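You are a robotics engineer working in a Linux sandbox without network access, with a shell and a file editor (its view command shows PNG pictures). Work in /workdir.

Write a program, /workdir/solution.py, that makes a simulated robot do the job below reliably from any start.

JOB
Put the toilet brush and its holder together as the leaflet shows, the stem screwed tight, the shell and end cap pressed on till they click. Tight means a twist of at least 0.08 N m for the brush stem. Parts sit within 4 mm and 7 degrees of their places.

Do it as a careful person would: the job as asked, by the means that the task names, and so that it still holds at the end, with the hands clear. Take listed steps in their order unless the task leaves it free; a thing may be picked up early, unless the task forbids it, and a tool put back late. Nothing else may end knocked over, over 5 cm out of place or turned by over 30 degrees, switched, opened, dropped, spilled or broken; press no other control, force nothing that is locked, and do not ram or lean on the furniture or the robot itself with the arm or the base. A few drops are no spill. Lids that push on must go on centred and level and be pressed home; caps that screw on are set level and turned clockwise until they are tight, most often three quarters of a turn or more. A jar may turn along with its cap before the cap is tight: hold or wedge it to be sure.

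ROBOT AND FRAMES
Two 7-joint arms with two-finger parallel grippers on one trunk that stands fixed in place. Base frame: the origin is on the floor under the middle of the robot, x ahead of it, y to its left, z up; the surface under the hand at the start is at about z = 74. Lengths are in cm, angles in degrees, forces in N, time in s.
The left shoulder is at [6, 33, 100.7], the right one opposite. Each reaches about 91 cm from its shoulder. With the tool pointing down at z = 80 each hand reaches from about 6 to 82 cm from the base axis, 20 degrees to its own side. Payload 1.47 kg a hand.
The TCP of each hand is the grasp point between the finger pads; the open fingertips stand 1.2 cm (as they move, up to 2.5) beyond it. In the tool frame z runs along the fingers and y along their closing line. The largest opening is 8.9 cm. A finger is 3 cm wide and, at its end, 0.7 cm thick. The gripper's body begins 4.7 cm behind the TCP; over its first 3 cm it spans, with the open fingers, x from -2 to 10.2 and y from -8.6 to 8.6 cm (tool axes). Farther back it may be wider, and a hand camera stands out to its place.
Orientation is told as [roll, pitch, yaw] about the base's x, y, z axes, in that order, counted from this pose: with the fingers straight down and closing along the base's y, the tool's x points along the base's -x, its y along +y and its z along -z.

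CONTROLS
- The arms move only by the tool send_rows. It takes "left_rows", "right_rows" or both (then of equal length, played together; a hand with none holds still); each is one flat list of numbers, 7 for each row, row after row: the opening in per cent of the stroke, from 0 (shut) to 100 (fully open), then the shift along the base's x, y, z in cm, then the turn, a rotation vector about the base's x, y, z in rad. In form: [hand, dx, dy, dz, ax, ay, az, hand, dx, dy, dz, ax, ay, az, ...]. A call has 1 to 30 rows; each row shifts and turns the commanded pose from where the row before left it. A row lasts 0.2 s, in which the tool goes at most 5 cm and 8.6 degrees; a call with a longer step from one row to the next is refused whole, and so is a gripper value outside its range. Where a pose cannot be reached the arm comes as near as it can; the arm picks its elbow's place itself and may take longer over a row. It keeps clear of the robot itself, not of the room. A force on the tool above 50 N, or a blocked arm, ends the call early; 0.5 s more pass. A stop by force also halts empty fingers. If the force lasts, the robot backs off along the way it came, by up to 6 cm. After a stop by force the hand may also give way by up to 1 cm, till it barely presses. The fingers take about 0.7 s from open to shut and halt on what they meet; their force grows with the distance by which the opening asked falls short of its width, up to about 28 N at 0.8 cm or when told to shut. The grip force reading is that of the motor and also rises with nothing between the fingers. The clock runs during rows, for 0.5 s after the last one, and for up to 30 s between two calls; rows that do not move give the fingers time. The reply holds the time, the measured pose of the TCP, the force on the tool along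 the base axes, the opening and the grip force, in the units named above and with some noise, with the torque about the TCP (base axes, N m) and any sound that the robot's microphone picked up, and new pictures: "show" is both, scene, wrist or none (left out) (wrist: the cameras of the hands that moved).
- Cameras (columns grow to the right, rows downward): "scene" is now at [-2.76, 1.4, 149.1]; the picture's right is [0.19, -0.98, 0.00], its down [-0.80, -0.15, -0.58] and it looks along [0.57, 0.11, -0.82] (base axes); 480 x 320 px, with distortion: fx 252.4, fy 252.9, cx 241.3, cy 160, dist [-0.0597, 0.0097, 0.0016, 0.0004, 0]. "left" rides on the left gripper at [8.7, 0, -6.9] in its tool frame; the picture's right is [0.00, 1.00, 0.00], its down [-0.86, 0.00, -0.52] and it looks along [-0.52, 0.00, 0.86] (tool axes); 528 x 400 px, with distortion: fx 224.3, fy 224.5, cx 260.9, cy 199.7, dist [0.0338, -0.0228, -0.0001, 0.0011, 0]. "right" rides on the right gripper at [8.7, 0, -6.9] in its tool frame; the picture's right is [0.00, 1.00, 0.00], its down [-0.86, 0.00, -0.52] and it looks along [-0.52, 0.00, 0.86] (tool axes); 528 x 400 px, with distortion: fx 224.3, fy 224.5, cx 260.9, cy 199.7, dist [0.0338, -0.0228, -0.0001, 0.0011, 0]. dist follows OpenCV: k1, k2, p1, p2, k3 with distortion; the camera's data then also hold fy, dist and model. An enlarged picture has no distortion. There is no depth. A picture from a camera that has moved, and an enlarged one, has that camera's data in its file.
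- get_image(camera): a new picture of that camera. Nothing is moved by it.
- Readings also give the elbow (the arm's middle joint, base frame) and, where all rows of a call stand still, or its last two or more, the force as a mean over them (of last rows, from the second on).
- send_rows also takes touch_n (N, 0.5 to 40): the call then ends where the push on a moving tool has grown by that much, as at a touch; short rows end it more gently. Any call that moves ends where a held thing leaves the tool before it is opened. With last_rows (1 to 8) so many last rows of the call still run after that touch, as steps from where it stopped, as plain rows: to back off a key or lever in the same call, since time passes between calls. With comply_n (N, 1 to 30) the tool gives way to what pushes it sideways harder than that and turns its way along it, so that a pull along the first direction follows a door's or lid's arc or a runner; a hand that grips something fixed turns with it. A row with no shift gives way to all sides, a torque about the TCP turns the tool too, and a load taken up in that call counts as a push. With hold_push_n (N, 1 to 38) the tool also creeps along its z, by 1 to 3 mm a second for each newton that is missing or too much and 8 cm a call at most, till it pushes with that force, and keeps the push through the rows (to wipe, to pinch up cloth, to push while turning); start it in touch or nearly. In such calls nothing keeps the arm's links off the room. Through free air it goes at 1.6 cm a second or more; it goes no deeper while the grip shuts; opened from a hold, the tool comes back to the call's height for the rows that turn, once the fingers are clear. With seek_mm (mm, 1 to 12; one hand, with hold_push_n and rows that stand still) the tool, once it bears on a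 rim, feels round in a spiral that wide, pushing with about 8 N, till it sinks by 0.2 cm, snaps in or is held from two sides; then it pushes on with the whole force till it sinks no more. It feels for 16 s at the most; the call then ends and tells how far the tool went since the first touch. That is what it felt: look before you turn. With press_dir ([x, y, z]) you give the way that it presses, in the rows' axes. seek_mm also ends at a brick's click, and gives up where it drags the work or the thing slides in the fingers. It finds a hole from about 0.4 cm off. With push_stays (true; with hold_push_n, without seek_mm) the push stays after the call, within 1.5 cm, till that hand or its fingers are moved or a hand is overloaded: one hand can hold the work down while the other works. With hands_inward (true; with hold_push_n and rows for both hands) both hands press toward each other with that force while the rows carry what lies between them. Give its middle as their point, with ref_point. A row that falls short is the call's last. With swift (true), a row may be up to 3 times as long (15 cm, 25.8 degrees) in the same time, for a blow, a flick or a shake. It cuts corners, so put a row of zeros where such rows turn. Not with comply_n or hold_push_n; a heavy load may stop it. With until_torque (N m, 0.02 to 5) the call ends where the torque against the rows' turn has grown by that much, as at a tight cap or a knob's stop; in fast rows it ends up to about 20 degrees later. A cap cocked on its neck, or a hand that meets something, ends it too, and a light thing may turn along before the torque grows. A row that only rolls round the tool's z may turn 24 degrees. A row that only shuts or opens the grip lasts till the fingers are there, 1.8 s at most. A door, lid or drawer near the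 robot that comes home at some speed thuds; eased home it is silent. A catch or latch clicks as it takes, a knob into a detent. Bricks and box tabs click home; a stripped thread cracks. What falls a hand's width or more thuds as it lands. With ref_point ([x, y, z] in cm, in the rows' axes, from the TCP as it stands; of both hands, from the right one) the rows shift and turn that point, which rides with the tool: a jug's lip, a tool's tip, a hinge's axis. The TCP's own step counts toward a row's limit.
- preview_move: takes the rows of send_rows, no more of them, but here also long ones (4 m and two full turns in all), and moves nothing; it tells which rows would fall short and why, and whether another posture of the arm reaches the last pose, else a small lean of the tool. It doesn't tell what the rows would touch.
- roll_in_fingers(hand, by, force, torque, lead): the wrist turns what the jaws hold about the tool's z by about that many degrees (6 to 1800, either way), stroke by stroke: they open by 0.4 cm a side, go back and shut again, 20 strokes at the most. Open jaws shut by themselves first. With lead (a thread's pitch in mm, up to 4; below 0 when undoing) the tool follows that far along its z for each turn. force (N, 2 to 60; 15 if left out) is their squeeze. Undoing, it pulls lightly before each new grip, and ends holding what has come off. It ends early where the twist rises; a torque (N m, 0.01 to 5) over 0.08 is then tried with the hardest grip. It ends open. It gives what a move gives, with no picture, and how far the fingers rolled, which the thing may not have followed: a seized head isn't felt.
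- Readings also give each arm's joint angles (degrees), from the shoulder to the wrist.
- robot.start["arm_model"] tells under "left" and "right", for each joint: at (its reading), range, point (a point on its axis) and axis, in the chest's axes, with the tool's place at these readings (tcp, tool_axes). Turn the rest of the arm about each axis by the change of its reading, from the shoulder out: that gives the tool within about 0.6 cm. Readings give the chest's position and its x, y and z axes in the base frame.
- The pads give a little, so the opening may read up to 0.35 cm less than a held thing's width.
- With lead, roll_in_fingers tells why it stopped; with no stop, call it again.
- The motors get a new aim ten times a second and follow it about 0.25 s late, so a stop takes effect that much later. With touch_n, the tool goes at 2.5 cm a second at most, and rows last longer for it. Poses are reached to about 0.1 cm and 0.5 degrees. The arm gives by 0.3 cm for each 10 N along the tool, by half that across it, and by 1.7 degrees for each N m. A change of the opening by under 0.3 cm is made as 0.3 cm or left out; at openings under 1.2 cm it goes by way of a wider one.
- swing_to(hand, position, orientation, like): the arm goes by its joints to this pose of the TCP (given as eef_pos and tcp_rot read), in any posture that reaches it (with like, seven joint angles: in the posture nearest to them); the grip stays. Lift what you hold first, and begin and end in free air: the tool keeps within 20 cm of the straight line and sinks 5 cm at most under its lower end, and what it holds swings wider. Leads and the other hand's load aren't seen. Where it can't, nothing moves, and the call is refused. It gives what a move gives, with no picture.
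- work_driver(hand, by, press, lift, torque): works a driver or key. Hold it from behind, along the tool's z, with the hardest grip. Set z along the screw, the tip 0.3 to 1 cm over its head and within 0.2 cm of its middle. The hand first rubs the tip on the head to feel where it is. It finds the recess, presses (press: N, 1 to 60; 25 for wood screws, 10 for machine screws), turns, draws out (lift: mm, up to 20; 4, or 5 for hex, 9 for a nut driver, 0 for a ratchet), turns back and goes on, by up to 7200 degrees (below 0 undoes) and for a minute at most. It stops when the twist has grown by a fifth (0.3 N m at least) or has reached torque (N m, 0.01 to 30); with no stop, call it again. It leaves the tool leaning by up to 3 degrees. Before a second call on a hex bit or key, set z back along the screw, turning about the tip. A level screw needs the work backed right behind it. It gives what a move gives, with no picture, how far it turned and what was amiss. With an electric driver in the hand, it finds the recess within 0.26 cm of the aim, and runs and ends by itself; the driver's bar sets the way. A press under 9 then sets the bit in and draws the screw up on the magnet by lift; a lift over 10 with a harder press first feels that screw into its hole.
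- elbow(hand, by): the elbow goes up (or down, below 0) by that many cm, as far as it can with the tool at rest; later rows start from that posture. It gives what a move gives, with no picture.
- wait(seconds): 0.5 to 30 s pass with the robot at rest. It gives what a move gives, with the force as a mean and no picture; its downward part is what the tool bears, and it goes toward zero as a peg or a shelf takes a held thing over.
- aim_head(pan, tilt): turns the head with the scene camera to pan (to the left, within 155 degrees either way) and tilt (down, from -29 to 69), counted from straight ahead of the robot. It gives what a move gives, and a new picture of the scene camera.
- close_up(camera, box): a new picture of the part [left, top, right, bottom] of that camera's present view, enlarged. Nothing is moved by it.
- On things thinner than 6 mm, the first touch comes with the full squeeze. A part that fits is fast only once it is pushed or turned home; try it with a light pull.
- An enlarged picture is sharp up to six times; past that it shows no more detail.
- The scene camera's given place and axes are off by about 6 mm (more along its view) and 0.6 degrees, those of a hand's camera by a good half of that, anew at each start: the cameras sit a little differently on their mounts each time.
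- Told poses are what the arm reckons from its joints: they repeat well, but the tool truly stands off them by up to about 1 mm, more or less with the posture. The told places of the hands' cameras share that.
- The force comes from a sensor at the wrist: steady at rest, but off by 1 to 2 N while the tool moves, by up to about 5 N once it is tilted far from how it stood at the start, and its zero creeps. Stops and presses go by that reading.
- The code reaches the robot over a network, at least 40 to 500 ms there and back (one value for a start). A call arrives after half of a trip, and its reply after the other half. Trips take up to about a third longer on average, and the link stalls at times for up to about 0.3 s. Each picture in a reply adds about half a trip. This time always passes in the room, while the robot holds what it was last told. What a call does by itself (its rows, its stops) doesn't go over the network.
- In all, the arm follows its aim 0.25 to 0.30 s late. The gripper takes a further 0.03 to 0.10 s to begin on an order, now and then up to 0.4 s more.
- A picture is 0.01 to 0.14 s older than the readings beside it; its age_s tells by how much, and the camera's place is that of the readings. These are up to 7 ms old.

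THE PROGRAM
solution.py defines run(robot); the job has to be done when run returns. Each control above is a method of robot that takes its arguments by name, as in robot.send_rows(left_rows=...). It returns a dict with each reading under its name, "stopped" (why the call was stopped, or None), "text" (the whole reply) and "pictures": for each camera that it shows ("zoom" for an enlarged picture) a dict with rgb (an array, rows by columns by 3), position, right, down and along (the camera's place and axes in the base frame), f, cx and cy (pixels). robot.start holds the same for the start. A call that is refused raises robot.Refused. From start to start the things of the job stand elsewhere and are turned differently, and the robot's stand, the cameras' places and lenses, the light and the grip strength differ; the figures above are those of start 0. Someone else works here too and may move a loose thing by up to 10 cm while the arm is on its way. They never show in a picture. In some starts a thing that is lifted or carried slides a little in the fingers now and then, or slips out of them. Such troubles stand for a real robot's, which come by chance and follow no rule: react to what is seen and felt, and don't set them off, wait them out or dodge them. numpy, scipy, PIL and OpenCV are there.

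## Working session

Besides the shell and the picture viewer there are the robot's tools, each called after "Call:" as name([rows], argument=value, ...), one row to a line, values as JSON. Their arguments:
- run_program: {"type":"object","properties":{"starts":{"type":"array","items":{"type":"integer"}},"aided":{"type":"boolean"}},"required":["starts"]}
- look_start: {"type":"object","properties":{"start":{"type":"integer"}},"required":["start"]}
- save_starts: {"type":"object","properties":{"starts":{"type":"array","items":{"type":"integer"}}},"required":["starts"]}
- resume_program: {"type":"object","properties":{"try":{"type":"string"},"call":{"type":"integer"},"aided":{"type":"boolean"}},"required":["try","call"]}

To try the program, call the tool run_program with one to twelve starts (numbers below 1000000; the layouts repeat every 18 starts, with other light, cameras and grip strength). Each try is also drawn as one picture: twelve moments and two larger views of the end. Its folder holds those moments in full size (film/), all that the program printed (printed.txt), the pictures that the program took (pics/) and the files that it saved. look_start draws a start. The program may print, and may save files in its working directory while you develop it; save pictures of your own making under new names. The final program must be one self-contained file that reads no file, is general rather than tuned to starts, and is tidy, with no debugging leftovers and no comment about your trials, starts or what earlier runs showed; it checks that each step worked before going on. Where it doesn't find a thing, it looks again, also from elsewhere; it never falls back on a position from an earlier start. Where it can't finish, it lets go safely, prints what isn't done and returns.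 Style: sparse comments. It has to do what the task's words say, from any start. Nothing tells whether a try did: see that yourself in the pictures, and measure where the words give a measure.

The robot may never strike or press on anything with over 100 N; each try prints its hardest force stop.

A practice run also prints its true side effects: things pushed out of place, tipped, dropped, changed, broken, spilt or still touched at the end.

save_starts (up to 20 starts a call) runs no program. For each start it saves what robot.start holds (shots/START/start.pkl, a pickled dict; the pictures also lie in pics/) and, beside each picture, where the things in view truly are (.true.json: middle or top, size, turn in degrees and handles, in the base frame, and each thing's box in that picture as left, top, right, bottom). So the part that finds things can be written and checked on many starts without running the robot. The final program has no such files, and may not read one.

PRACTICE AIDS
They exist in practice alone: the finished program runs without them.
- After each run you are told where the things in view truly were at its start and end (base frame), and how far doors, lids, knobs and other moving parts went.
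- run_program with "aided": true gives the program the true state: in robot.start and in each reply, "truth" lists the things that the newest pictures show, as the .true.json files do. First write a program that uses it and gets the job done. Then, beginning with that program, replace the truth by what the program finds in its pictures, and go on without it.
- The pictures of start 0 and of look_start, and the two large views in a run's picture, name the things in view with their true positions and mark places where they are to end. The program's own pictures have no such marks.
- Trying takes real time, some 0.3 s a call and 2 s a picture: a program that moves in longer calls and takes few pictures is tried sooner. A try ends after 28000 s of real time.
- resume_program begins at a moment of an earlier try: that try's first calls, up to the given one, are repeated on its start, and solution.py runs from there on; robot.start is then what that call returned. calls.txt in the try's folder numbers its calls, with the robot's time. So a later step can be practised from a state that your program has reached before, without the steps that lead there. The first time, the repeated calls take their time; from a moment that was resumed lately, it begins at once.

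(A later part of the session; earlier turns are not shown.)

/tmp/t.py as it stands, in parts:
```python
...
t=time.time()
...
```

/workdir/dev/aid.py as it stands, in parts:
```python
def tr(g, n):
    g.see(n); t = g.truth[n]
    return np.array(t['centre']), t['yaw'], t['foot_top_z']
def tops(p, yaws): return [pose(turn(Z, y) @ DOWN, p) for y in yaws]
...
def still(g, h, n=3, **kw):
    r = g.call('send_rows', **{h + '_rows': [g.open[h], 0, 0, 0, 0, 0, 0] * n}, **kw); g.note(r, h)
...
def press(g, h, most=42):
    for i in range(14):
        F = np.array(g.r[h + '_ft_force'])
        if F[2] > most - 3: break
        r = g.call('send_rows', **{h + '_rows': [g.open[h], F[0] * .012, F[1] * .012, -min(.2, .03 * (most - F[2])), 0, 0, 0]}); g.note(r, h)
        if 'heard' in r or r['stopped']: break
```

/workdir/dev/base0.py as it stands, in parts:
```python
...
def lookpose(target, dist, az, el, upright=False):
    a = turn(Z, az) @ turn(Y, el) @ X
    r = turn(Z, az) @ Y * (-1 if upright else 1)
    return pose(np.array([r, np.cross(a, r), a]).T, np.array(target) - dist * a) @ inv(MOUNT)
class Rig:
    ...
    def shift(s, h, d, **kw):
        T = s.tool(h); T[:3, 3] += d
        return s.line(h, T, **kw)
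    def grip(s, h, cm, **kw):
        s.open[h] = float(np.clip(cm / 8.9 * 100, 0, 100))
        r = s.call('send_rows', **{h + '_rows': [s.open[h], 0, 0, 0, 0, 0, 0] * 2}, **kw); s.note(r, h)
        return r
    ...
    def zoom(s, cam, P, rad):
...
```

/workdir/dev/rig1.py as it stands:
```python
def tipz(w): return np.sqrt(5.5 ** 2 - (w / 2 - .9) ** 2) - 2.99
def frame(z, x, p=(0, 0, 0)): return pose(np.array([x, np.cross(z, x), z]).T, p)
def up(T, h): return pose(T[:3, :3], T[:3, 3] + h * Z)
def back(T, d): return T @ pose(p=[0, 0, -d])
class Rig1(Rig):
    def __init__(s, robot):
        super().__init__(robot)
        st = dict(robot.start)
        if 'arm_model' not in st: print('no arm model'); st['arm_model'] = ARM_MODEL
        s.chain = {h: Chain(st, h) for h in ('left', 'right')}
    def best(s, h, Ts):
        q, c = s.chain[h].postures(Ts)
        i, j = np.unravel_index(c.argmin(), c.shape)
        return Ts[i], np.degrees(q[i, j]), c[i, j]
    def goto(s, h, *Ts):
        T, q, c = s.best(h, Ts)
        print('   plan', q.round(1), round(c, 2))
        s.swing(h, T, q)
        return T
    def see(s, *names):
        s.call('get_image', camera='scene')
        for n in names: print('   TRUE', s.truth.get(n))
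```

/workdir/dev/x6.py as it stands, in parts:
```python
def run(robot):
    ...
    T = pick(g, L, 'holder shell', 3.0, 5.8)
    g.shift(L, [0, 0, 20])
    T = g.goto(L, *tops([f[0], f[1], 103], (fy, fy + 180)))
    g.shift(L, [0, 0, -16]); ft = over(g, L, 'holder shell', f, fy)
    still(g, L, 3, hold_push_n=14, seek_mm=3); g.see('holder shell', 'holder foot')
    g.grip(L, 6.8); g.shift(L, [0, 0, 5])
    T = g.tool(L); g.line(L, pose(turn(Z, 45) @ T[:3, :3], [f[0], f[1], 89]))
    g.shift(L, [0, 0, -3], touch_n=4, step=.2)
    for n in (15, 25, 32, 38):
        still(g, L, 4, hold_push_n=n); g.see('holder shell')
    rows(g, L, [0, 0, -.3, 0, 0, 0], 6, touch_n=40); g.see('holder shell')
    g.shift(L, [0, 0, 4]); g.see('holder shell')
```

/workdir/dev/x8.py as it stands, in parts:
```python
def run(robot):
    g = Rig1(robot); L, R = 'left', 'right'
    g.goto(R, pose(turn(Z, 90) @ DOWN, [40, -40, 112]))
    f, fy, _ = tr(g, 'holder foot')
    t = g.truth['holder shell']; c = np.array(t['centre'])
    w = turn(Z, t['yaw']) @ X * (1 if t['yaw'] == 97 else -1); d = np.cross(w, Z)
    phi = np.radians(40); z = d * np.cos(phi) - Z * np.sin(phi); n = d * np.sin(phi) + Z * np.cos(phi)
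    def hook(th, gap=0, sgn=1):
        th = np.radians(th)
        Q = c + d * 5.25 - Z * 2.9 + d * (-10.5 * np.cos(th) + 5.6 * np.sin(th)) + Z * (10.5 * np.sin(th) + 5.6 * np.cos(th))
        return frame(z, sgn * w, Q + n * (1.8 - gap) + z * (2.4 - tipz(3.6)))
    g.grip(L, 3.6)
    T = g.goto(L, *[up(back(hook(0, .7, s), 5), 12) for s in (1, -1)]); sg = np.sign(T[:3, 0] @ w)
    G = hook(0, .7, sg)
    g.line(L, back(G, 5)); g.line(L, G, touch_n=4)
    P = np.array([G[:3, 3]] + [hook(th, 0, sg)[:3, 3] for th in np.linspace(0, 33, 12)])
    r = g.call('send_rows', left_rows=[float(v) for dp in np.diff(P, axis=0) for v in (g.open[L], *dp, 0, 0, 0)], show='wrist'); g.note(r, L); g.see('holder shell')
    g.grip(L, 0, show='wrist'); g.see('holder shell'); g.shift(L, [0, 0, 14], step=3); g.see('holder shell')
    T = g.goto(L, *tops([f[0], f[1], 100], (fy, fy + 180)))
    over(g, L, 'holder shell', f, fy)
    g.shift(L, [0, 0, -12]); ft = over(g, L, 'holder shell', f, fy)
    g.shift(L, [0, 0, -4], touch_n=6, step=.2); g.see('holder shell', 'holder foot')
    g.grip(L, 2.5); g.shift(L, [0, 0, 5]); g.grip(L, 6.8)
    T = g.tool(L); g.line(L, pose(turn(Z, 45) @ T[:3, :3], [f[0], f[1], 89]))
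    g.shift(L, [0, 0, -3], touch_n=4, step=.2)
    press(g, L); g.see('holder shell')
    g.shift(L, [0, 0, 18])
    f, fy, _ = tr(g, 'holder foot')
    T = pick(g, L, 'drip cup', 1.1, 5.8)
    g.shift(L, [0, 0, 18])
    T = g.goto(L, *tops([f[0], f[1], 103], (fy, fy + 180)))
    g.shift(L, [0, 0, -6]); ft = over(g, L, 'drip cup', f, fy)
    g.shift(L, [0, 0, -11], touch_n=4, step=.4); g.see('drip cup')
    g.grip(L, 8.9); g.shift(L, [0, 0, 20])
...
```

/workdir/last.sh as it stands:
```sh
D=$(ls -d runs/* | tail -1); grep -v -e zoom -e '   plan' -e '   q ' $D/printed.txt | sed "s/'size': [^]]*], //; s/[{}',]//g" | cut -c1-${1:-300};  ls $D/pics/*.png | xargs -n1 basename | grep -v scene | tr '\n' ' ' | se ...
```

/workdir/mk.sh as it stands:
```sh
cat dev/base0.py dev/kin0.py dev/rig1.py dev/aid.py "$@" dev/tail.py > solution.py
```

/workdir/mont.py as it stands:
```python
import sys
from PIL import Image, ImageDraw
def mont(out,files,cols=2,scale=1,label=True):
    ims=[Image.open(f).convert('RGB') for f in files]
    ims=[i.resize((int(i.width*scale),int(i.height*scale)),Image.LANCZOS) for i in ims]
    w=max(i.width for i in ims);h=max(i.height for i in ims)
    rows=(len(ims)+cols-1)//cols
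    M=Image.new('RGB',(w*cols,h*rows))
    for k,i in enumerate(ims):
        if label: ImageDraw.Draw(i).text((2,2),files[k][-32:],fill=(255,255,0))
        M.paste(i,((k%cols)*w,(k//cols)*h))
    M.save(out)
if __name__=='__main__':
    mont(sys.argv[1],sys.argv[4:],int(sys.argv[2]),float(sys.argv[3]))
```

```bash
cd /workdir; bash last.sh 500 | sed 's/the force on the tool changed by as much.*/TOUCH/; s/   TRUE name: //; s/foot_top_z//' | grep -E '^(7|9) |centre|===|TOUCH|heard|stop|roll|left the|F \[[^]]* [1-9][0-9]\.[0-9]\]|zoom|Error|Refus' | uniq
```

```text
holder foot centre: [49.0 13.1 74.9] yaw: -173.0 tilt: 0 : [74.0 75.8]
7 t 17.5 left [50.37 28.84 85.82] [-49.8 0.0 97.0] F [-2.5 1.0 -0.9] [-0.11 -0.33 -0.14] op 3.59 0.4 
holder shell centre: [52.6 29.0 79.3] yaw: 96.0 tilt: 123 : [74.0 84.6]
9 t 19.1 left [50.41 28.84 85.81] [-49.7 0.0 97.0] F [-2.9 0.8 -0.7] [-0.09 -0.37 -0.12] op 0.35 26.1 
holder shell centre: [53.4 29.1 79.7] yaw: 96.0 tilt: 131 : [74.0 85.4]
holder shell centre: [53.4 29.1 93.8] yaw: 96.0 tilt: 131 : [88.1 99.4]
holder shell centre: [49.4 10.4 93.7] yaw: -173.0 tilt: 179 : [88.4 99.1]
holder shell centre: [49.1 13.0 81.8] yaw: -173.0 tilt: 179 : [76.4 87.1]
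21 t 30.4 left [48.48 15.83 86.91] [0.1 0.1 -173.1] F [-0.3 0.6 -0.9] [-0.01 0.03 0.0] op 0.35 25.9 stopped in row 8 (left hand): TOUCH
holder shell centre: [48.9 13.1 80.7] yaw: -173.0 tilt: 179 : [75.4 86.0]
holder foot centre: [49.0 13.1 74.9] yaw: -173.0 tilt: 0 : [74.0 75.8]
27 t 38.9 left [49.01 13.1 87.19] [-0.1 0.0 -127.9] F [-0.2 0.4 0.7] [-0.04 -0.03 0.01] op 6.83 0.1 stopped in row 12 (left hand): TOUCH
30 t 42.7 left [49.11 13.04 87.27] [-0.1 0.1 -127.8] F [-3.3 1.2 13.1] [0.04 0.07 -0.01] op 6.45 5.7 
31 t 44.1 left [49.08 13.08 87.22] [0.3 0.0 -127.8] F [-3.2 2.3 14.8] [0.22 0.25 0.0] op 6.56 4.4 
32 t 44.9 left [49.07 13.06 87.22] [0.3 0.0 -127.8] F [-3.1 2.2 16.2] [0.23 0.26 0.01] op 6.59 5.6 
33 t 45.7 left [49.07 13.07 87.2] [0.3 0.0 -127.8] F [-4.0 1.5 19.6] [0.23 0.36 0.03] op 6.67 7.1 
34 t 47.2 left [49.07 13.06 87.24] [0.4 0.2 -127.8] F [-3.8 2.9 22.9] [0.34 0.4 -0.01] op 6.56 8.9 
35 t 48.6 left [49.05 13.07 86.95] [0.4 0.4 -127.8] F [-5.1 2.7 23.0] [0.3 0.33 -0.01] op 7.24 11.1 
36 t 50.2 left [49.06 13.07 86.97] [0.4 0.3 -127.9] F [-5.2 2.9 25.3] [0.29 0.28 -0.16] op 7.16 11.5 
37 t 51.6 left [49.04 13.09 87.06] [0.6 0.3 -127.9] F [-6.6 2.9 31.0] [0.37 0.38 0.02] op 6.91 14.6 
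38 t 52.4 left [49.03 13.1 87.03] [0.7 0.4 -127.9] F [-6.2 3.6 33.6] [0.42 0.41 -0.01] op 6.99 15.6 
39 t 53.2 left [49.01 13.12 87.01] [0.9 0.4 -127.9] F [-6.8 2.6 35.4] [0.36 0.34 0.01] op 7.05 16.9 
40 t 54.6 left [49.02 13.11 86.88] [1.0 0.5 -127.9] F [-5.6 3.1 37.1] [0.26 0.23 -0.01] op 7.32 19.2 
41 t 56.0 left [49.01 13.11 86.97] [0.9 0.6 -127.9] F [-5.5 2.3 38.3] [0.31 0.3 0.01] op 7.16 18.3 
holder shell centre: [49.0 13.1 80.0] yaw: -173.0 tilt: 180 : [74.8 85.3]
43 t 57.2 left [48.37 13.44 92.49] [0.2 -0.2 -127.9] F [-0.1 -0.2 0.2] [0.02 -0.03 0.0] op 6.75 0.0 stopped in row 3 (left hand): the held thing left the tool; the commanded pose is now the measured one
holder foot centre: [49.0 13.1 74.9] yaw: -173.0 tilt: 0 : [74.0 75.8]
drip cup centre: [44.3 42.8 79.6] yaw: -140.0 tilt: 0 : [74.8 84.5]
drip cup centre: [49.1 13.0 91.1] yaw: -172.0 tilt: 0 : [86.3 96.0]
58 t 79.3 left [48.87 13.15 87.55] [0.0 0.2 -173.9] F [0.4 -0.5 -0.3] [0.08 0.01 0.0] op 5.81 27.9 stopped in row 26 (left hand): TOUCH
drip cup centre: [48.9 13.1 81.7] yaw: -173.0 tilt: 0 : [76.8 86.5]
=== head
brush head centre: [39.4 2.3 80.9] yaw: 11.0 tilt: 0 : [74.0 87.9]
79 t 104.5 right [51.67 16.11 99.2] [0.0 -0.1 -173.9] F [0.1 0.1 0.1] [-0.01 -0.03 0.01] op 1.4 27.5 stopped in row 9 (right hand): TOUCH
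brush head centre: [51.7 16.1 93.5] yaw: 6.0 tilt: 0 : [86.5 100.4]
brush head centre: [51.9 17.4 93.3] yaw: 5.0 tilt: 10 : [86.2 100.5]
87 t 111.4 right [51.44 -6.53 107.44] [0.0 -33.6 96.9] F [-0.2 0.0 0.0] [-0.01 -0.02 -0.01] op 4.97 0.1 heard: thud
=== guard
splash guard centre: [36.9 26.4 75.2] yaw: -109.0 tilt: 0 : [74.0 76.4]
93 t 119.1 left [37.0 26.37 78.19] [0.2 0.0 -108.9] F [0.1 0.2 0.1] [-0.03 0.01 0.01] op 5.48 0.0 stopped in row 1 (left hand): TOUCH
95 t 121.5 left [36.84 26.45 86.17] [0.3 -0.2 -108.9] F [-0.4 -0.3 -0.7] [0.06 -0.04 0.01] op 0.0 22.1 stopped in row 3 (left hand): the held thing left the tool; the commanded pose is now the measured one
splash guard centre: [36.9 26.4 75.2] yaw: -109.0 tilt: 0 : [74.0 76.4]
brush head centre: [51.9 17.4 93.3] yaw: 6.0 tilt: 10 : [86.2 100.5]
splash guard centre: [36.9 26.4 75.2] yaw: -109.0 tilt: 0 : [74.0 76.4]
brush head centre: [51.9 17.4 93.3] yaw: 6.0 tilt: 10 : [86.2 100.5]
splash guard centre: [36.9 26.4 75.2] yaw: -109.0 tilt: 0 : [74.0 76.4]
=== stem
brush stem centre: [55.3 -20.9 83.0] yaw: -92.0 tilt: 0 : [74.8 91.3]
124 t 152.5 right [52.86 -7.47 111.23] [-0.3 0.0 90.1] F [0.0 -0.2 0.3] [0.01 0.01 0.01] op 0.0 22.7 heard: thud | stopped in row 4 (right hand): the held thing left the tool; the commanded pose is now the measured one
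brush stem centre: [55.3 -20.9 83.0] yaw: -92.0 tilt: 0 : [74.8 91.3]
brush head centre: [51.9 17.4 93.3] yaw: 6.0 tilt: 10 : [86.2 100.5]
brush stem centre: [55.3 -20.9 83.0] yaw: -92.0 tilt: 0 : [74.8 91.3]
brush head centre: [51.9 17.4 93.3] yaw: 6.0 tilt: 10 : [86.2 100.5]
137 t 165.1 right [50.96 11.87 105.07] [-0.2 -0.1 90.1] F [-0.1 -0.2 0.3] [0.0 0.01 0.01] op 0.0 22.3 fingers rolled: 0.0 | strokes: 0 | stopped: the jaws are shut and hold nothing
brush stem centre: [55.3 -20.9 83.0] yaw: -92.0 tilt: 0 : [74.8 91.3]
brush head centre: [51.9 17.4 93.3] yaw: 6.0 tilt: 10 : [86.2 100.5]
holder foot centre: [49.0 13.1 74.9] yaw: -173.0 tilt: 0 : [74.0 75.8]
=== grip
handle grip centre: [53.3 3.2 78.2] yaw: 65.0 tilt: 0 : [74.0 82.5]
brush stem centre: [55.3 -20.9 83.0] yaw: -92.0 tilt: 0 : [74.8 91.3]
handle grip centre: [53.3 3.2 78.2] yaw: 65.0 tilt: 0 : [74.0 82.5]
brush stem centre: [55.3 -20.9 83.0] yaw: -92.0 tilt: 0 : [74.8 91.3]
162 t 194.2 right [55.09 -20.62 100.07] [0.2 -0.3 89.6] F [-0.3 0.1 0.3] [-0.02 -0.05 0.0] op 4.97 0.0 heard: thud
=== cap
end cap centre: [60.0 0.6 75.0] yaw: -93.0 tilt: 0 : [74.0 76.0]
Refused: it found no way there; nothing moved
000_left 000_right 009_left 012_left 019_left 023_left 059_left 066_left 080_right 087_right 089_zoom 090_zoom 098_zoom 107_left 111_zoom 112_zoom 117_left 119_zoom 120_zoom 126_zoom 127_zoom 135_right 140_zoom 141_zoom 146_right 147_zoom 151_zoom 154_zoom 164_right 170_right 172_zoom 173_zoom 180_zoom 
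```

```bash
cd /workdir && python - <<'E'
s=open('/workdir/dev/x8.py').read()
s=s[:s.index("    press(g, L)")]+'''    for n in (15, 25, 32, 38):
        still(g, L, 4, hold_push_n=n)
    g.see('holder shell'); g.shift(L, [0, 0, 4]); g.shift(L, [0, 0, 14])
    g.goto(L, lookpose([f[0], f[1], 84], 24, fy + 80, 45)); g.zoom(L, [f[0], f[1], 85], 3.5)
'''
s=s.replace(" * (1 if t['yaw'] == 97 else -1); d =","; d =")
s=s.replace("    g.grip(L, 3.6)","""    for sg in (1, -1):
        g.goto(L, lookpose(c - sg * d * 5.25, 26, t['yaw'] - 90 * sg, 50)); g.zoom(L, c - sg * d * 5.25, 4)
    g.goto(L, lookpose(c, 30, t['yaw'], 80), lookpose(c, 30, t['yaw'] + 180, 80)); g.zoom(L, c, 6)
    g.grip(L, 3.6)""")
open('/workdir/dev/x9.py','w').write(s)
E
bash mk.sh dev/x9.py
```

```text
(no output)
```

Call:
run_program(starts=[12,36], aided=true)

```text
start 12: the program ran to its end; ended at 69 s after 42 calls; force stops 0; side effects: none; picture: runs/015_start12/film.png
truly, at the start (base frame, cm): holder foot middle [48.5, 15.3, 74.9], turned -134.0 degrees; drip cup middle [45.2, 42.7, 79.6], turned -20.0 degrees; brush head middle [41.4, 1.3, 75.0], turned 17.0 degrees; splash guard middle [51.0, 52.5, 76.0], turned 1.0 degrees; handle grip middle [53.8, -21.6, 79.0], turned -81.0 degrees; holder shell middle [31.6, 28.2, 76.9], turned -160.0 degrees; brush stem middle [49.6, -23.8, 83.0], turned -93.0 degrees; end cap middle [32.3, 17.3, 75.0], turned 84.0 degrees; brush parts board middle [39.9, -17.7, 75.6], turned -93.0 degrees; brush leaflet middle [73.3, 17.3, 87.3], turned -90.0 degrees; cistern block box middle [56.0, -33.5, 78.1], turned -86.0 degrees; holder parts board middle [41.2, 45.3, 74.5], turned -94.0 degrees; cistern block box middle [65.0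, -33.0, 78.1], turned -96.0 degrees; yellow display tray left front ear middle [51.1, -48.9, 74.1], turned to 0.0 degrees (shut 90.0, open 0.0); yellow display tray left inner wall middle [60.5, -43.1, 74.1], turned to 0.0 degrees (shut 90.0, open 0.0)
truly, at the end (base frame, cm): 
truly, parts that move: yellow display tray left front ear turns from 90 (shut) to 0 (open) degrees: 0 at the start, 0 to 0 on the way, 0 at the end; yellow display tray left inner wall turns from 90 (shut) to 0 (open) degrees: 0 at the start, 0 to 0 on the way, 0 at the end; yellow display tray left wall top turns from 90 (shut) to 0 (open) degrees: 0 at the start, 0 to 0 on the way, 0 at the end; yellow display tray left outer wall turns from 90 (shut) to 0 (open) degrees: 0 at the start, 0 to 0 on the way, 0 at the end

start 36: the program ran to its end; ended at 74 s after 42 calls; force stops 1, the hardest at 50 N; side effects: none; picture: runs/015_start36/film.png
truly, at the start (base frame, cm): holder foot middle [49.0, 13.1, 74.9], turned -173.0 degrees; drip cup middle [44.3, 42.8, 79.6], turned -140.0 degrees; brush head middle [39.4, 2.3, 80.9], turned 11.0 degrees; splash guard middle [36.9, 26.4, 75.2], turned -109.0 degrees; handle grip middle [53.3, 3.2, 78.2], turned 65.0 degrees; holder shell middle [49.8, 28.6, 76.9], turned 97.0 degrees; brush stem middle [55.3, -20.9, 83.0], turned -92.0 degrees; end cap middle [60.0, 0.6, 75.0], turned -93.0 degrees; brush parts board middle [45.4, -15.1, 75.6], turned -92.0 degrees; cistern block box middle [61.0, -33.5, 78.1], turned -86.0 degrees; brush leaflet middle [78.2, 14.3, 87.3], turned -92.0 degrees; holder parts board middle [47.2, 46.2, 74.5], turned -94.0 degrees; cistern block box middle [70.0, -33.0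, 78.1], turned -96.0 degrees; yellow display tray left front ear middle [56.1, -48.9, 74.1], turned to 0.0 degrees (shut 90.0, open 0.0)
truly, at the end (base frame, cm): holder foot middle [49.0, 13.2, 74.9], turned -173.0 degrees; drip cup middle [44.3, 42.8, 79.6], turned -140.0 degrees; brush head middle [39.4, 2.3, 81.0], turned 11.0 degrees; splash guard middle [36.9, 26.4, 75.2], turned -109.0 degrees; handle grip middle [53.3, 3.2, 78.2], turned 65.0 degrees; holder shell middle [54.3, 23.6, 76.9], turned 58.0 degrees; brush stem middle [55.3, -20.9, 83.0], turned -92.0 degrees; end cap middle [60.0, 0.6, 75.0], turned -93.0 degrees; brush leaflet middle [78.2, 14.3, 87.3], turned -92.0 degrees; holder parts board middle [47.2, 46.2, 74.5], turned -94.0 degrees; cistern block box middle [61.0, -33.5, 78.1], turned -86.0 degrees; brush parts board middle [45.4, -15.1, 75.6], turned -92.0 degrees; yellow display tray left front ear middle [56.1, -48.9, 74.1], turned to 0.0 degrees (shut 90.0, open 0.0)
truly, parts that move: yellow display tray left front ear turns from 90 (shut) to 0 (open) degrees: 0 at the start, 0 to 0 on the way, 0 at the end
```

```bash
cd /workdir; for D in $(ls -d runs/* | tail -2); do grep -v -e '   plan' -e '   q ' $D/printed.txt | sed "s/'size': [^]]*], //; s/[{}',]//g" | cut -c1-200 | grep -E 'centre|heard|left the|F \[[^]]* [1-9][0-9]\.[0-9]\]|Error|Refus' | tail -n 8; done; python mont.py /tmp/a.png 4 0.95 $(for D in $(ls -d runs/* | tail -2); do ls $D/pics/*zoom.png; done)
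```

```text
   TRUE name: holder shell centre: [48.5 15.3 80.1] yaw: -134.0 tilt: 179 foot_top_z: [74.8 85.4]
   TRUE name: holder foot centre: [48.5 15.3 74.9] yaw: -134.0 tilt: 0 foot_top_z: [74.0 75.8]
34 t 58.3 left [48.75 15.26 87.05] [-0.2 0.0 -88.8] F [-3.9 2.0 16.4] [0.11 0.38 -0.03] op 7.08 11.4 
35 t 59.8 left [48.85 15.24 87.17] [-0.4 -0.1 -88.8] F [-6.2 4.1 29.6] [0.28 0.7 -0.07] op 6.68 12.0 
36 t 61.9 left [48.88 15.22 86.89] [-0.5 -0.1 -88.7] F [-8.8 4.7 34.2] [0.31 0.69 -0.02] op 7.29 17.2 
37 t 64.0 left [48.89 15.22 86.74] [-0.3 0.2 -88.6] F [-10.4 5.6 38.6] [0.34 0.77 -0.01] op 7.56 21.6 
   TRUE name: holder shell centre: [48.5 15.3 80.0] yaw: -134.0 tilt: 180 foot_top_z: [74.8 85.3]
39 t 65.2 left [48.56 15.34 88.55] [-0.3 0.1 -88.7] F [-0.1 -0.1 -0.1] [0.02 -0.01 0.0] op 6.68 0.0 stopped in row 1 (left hand): the held thing left the tool; the commanded pose is now the measured o
   TRUE name: holder shell centre: [54.2 23.5 76.9] yaw: 58.0 tilt: 90 foot_top_z: [73.9 79.9]
   TRUE name: holder shell centre: [54.3 23.6 76.9] yaw: 58.0 tilt: 90 foot_top_z: [73.7 80.1]
   TRUE name: holder shell centre: [54.3 23.6 76.9] yaw: 58.0 tilt: 90 foot_top_z: [73.7 80.1]
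   TRUE name: holder shell centre: [54.3 23.6 76.9] yaw: 58.0 tilt: 90 foot_top_z: [73.7 80.1]
   TRUE name: holder shell centre: [54.3 23.6 76.9] yaw: 58.0 tilt: 90 foot_top_z: [73.7 80.1]
   TRUE name: holder shell centre: [54.3 23.6 76.9] yaw: 58.0 tilt: 90 foot_top_z: [73.7 80.1]
   TRUE name: holder foot centre: [49.0 13.1 74.9] yaw: -173.0 tilt: 0 foot_top_z: [74.0 75.8]
   TRUE name: holder shell centre: [54.3 23.6 76.9] yaw: 58.0 tilt: 90 foot_top_z: [73.7 80.1]
```

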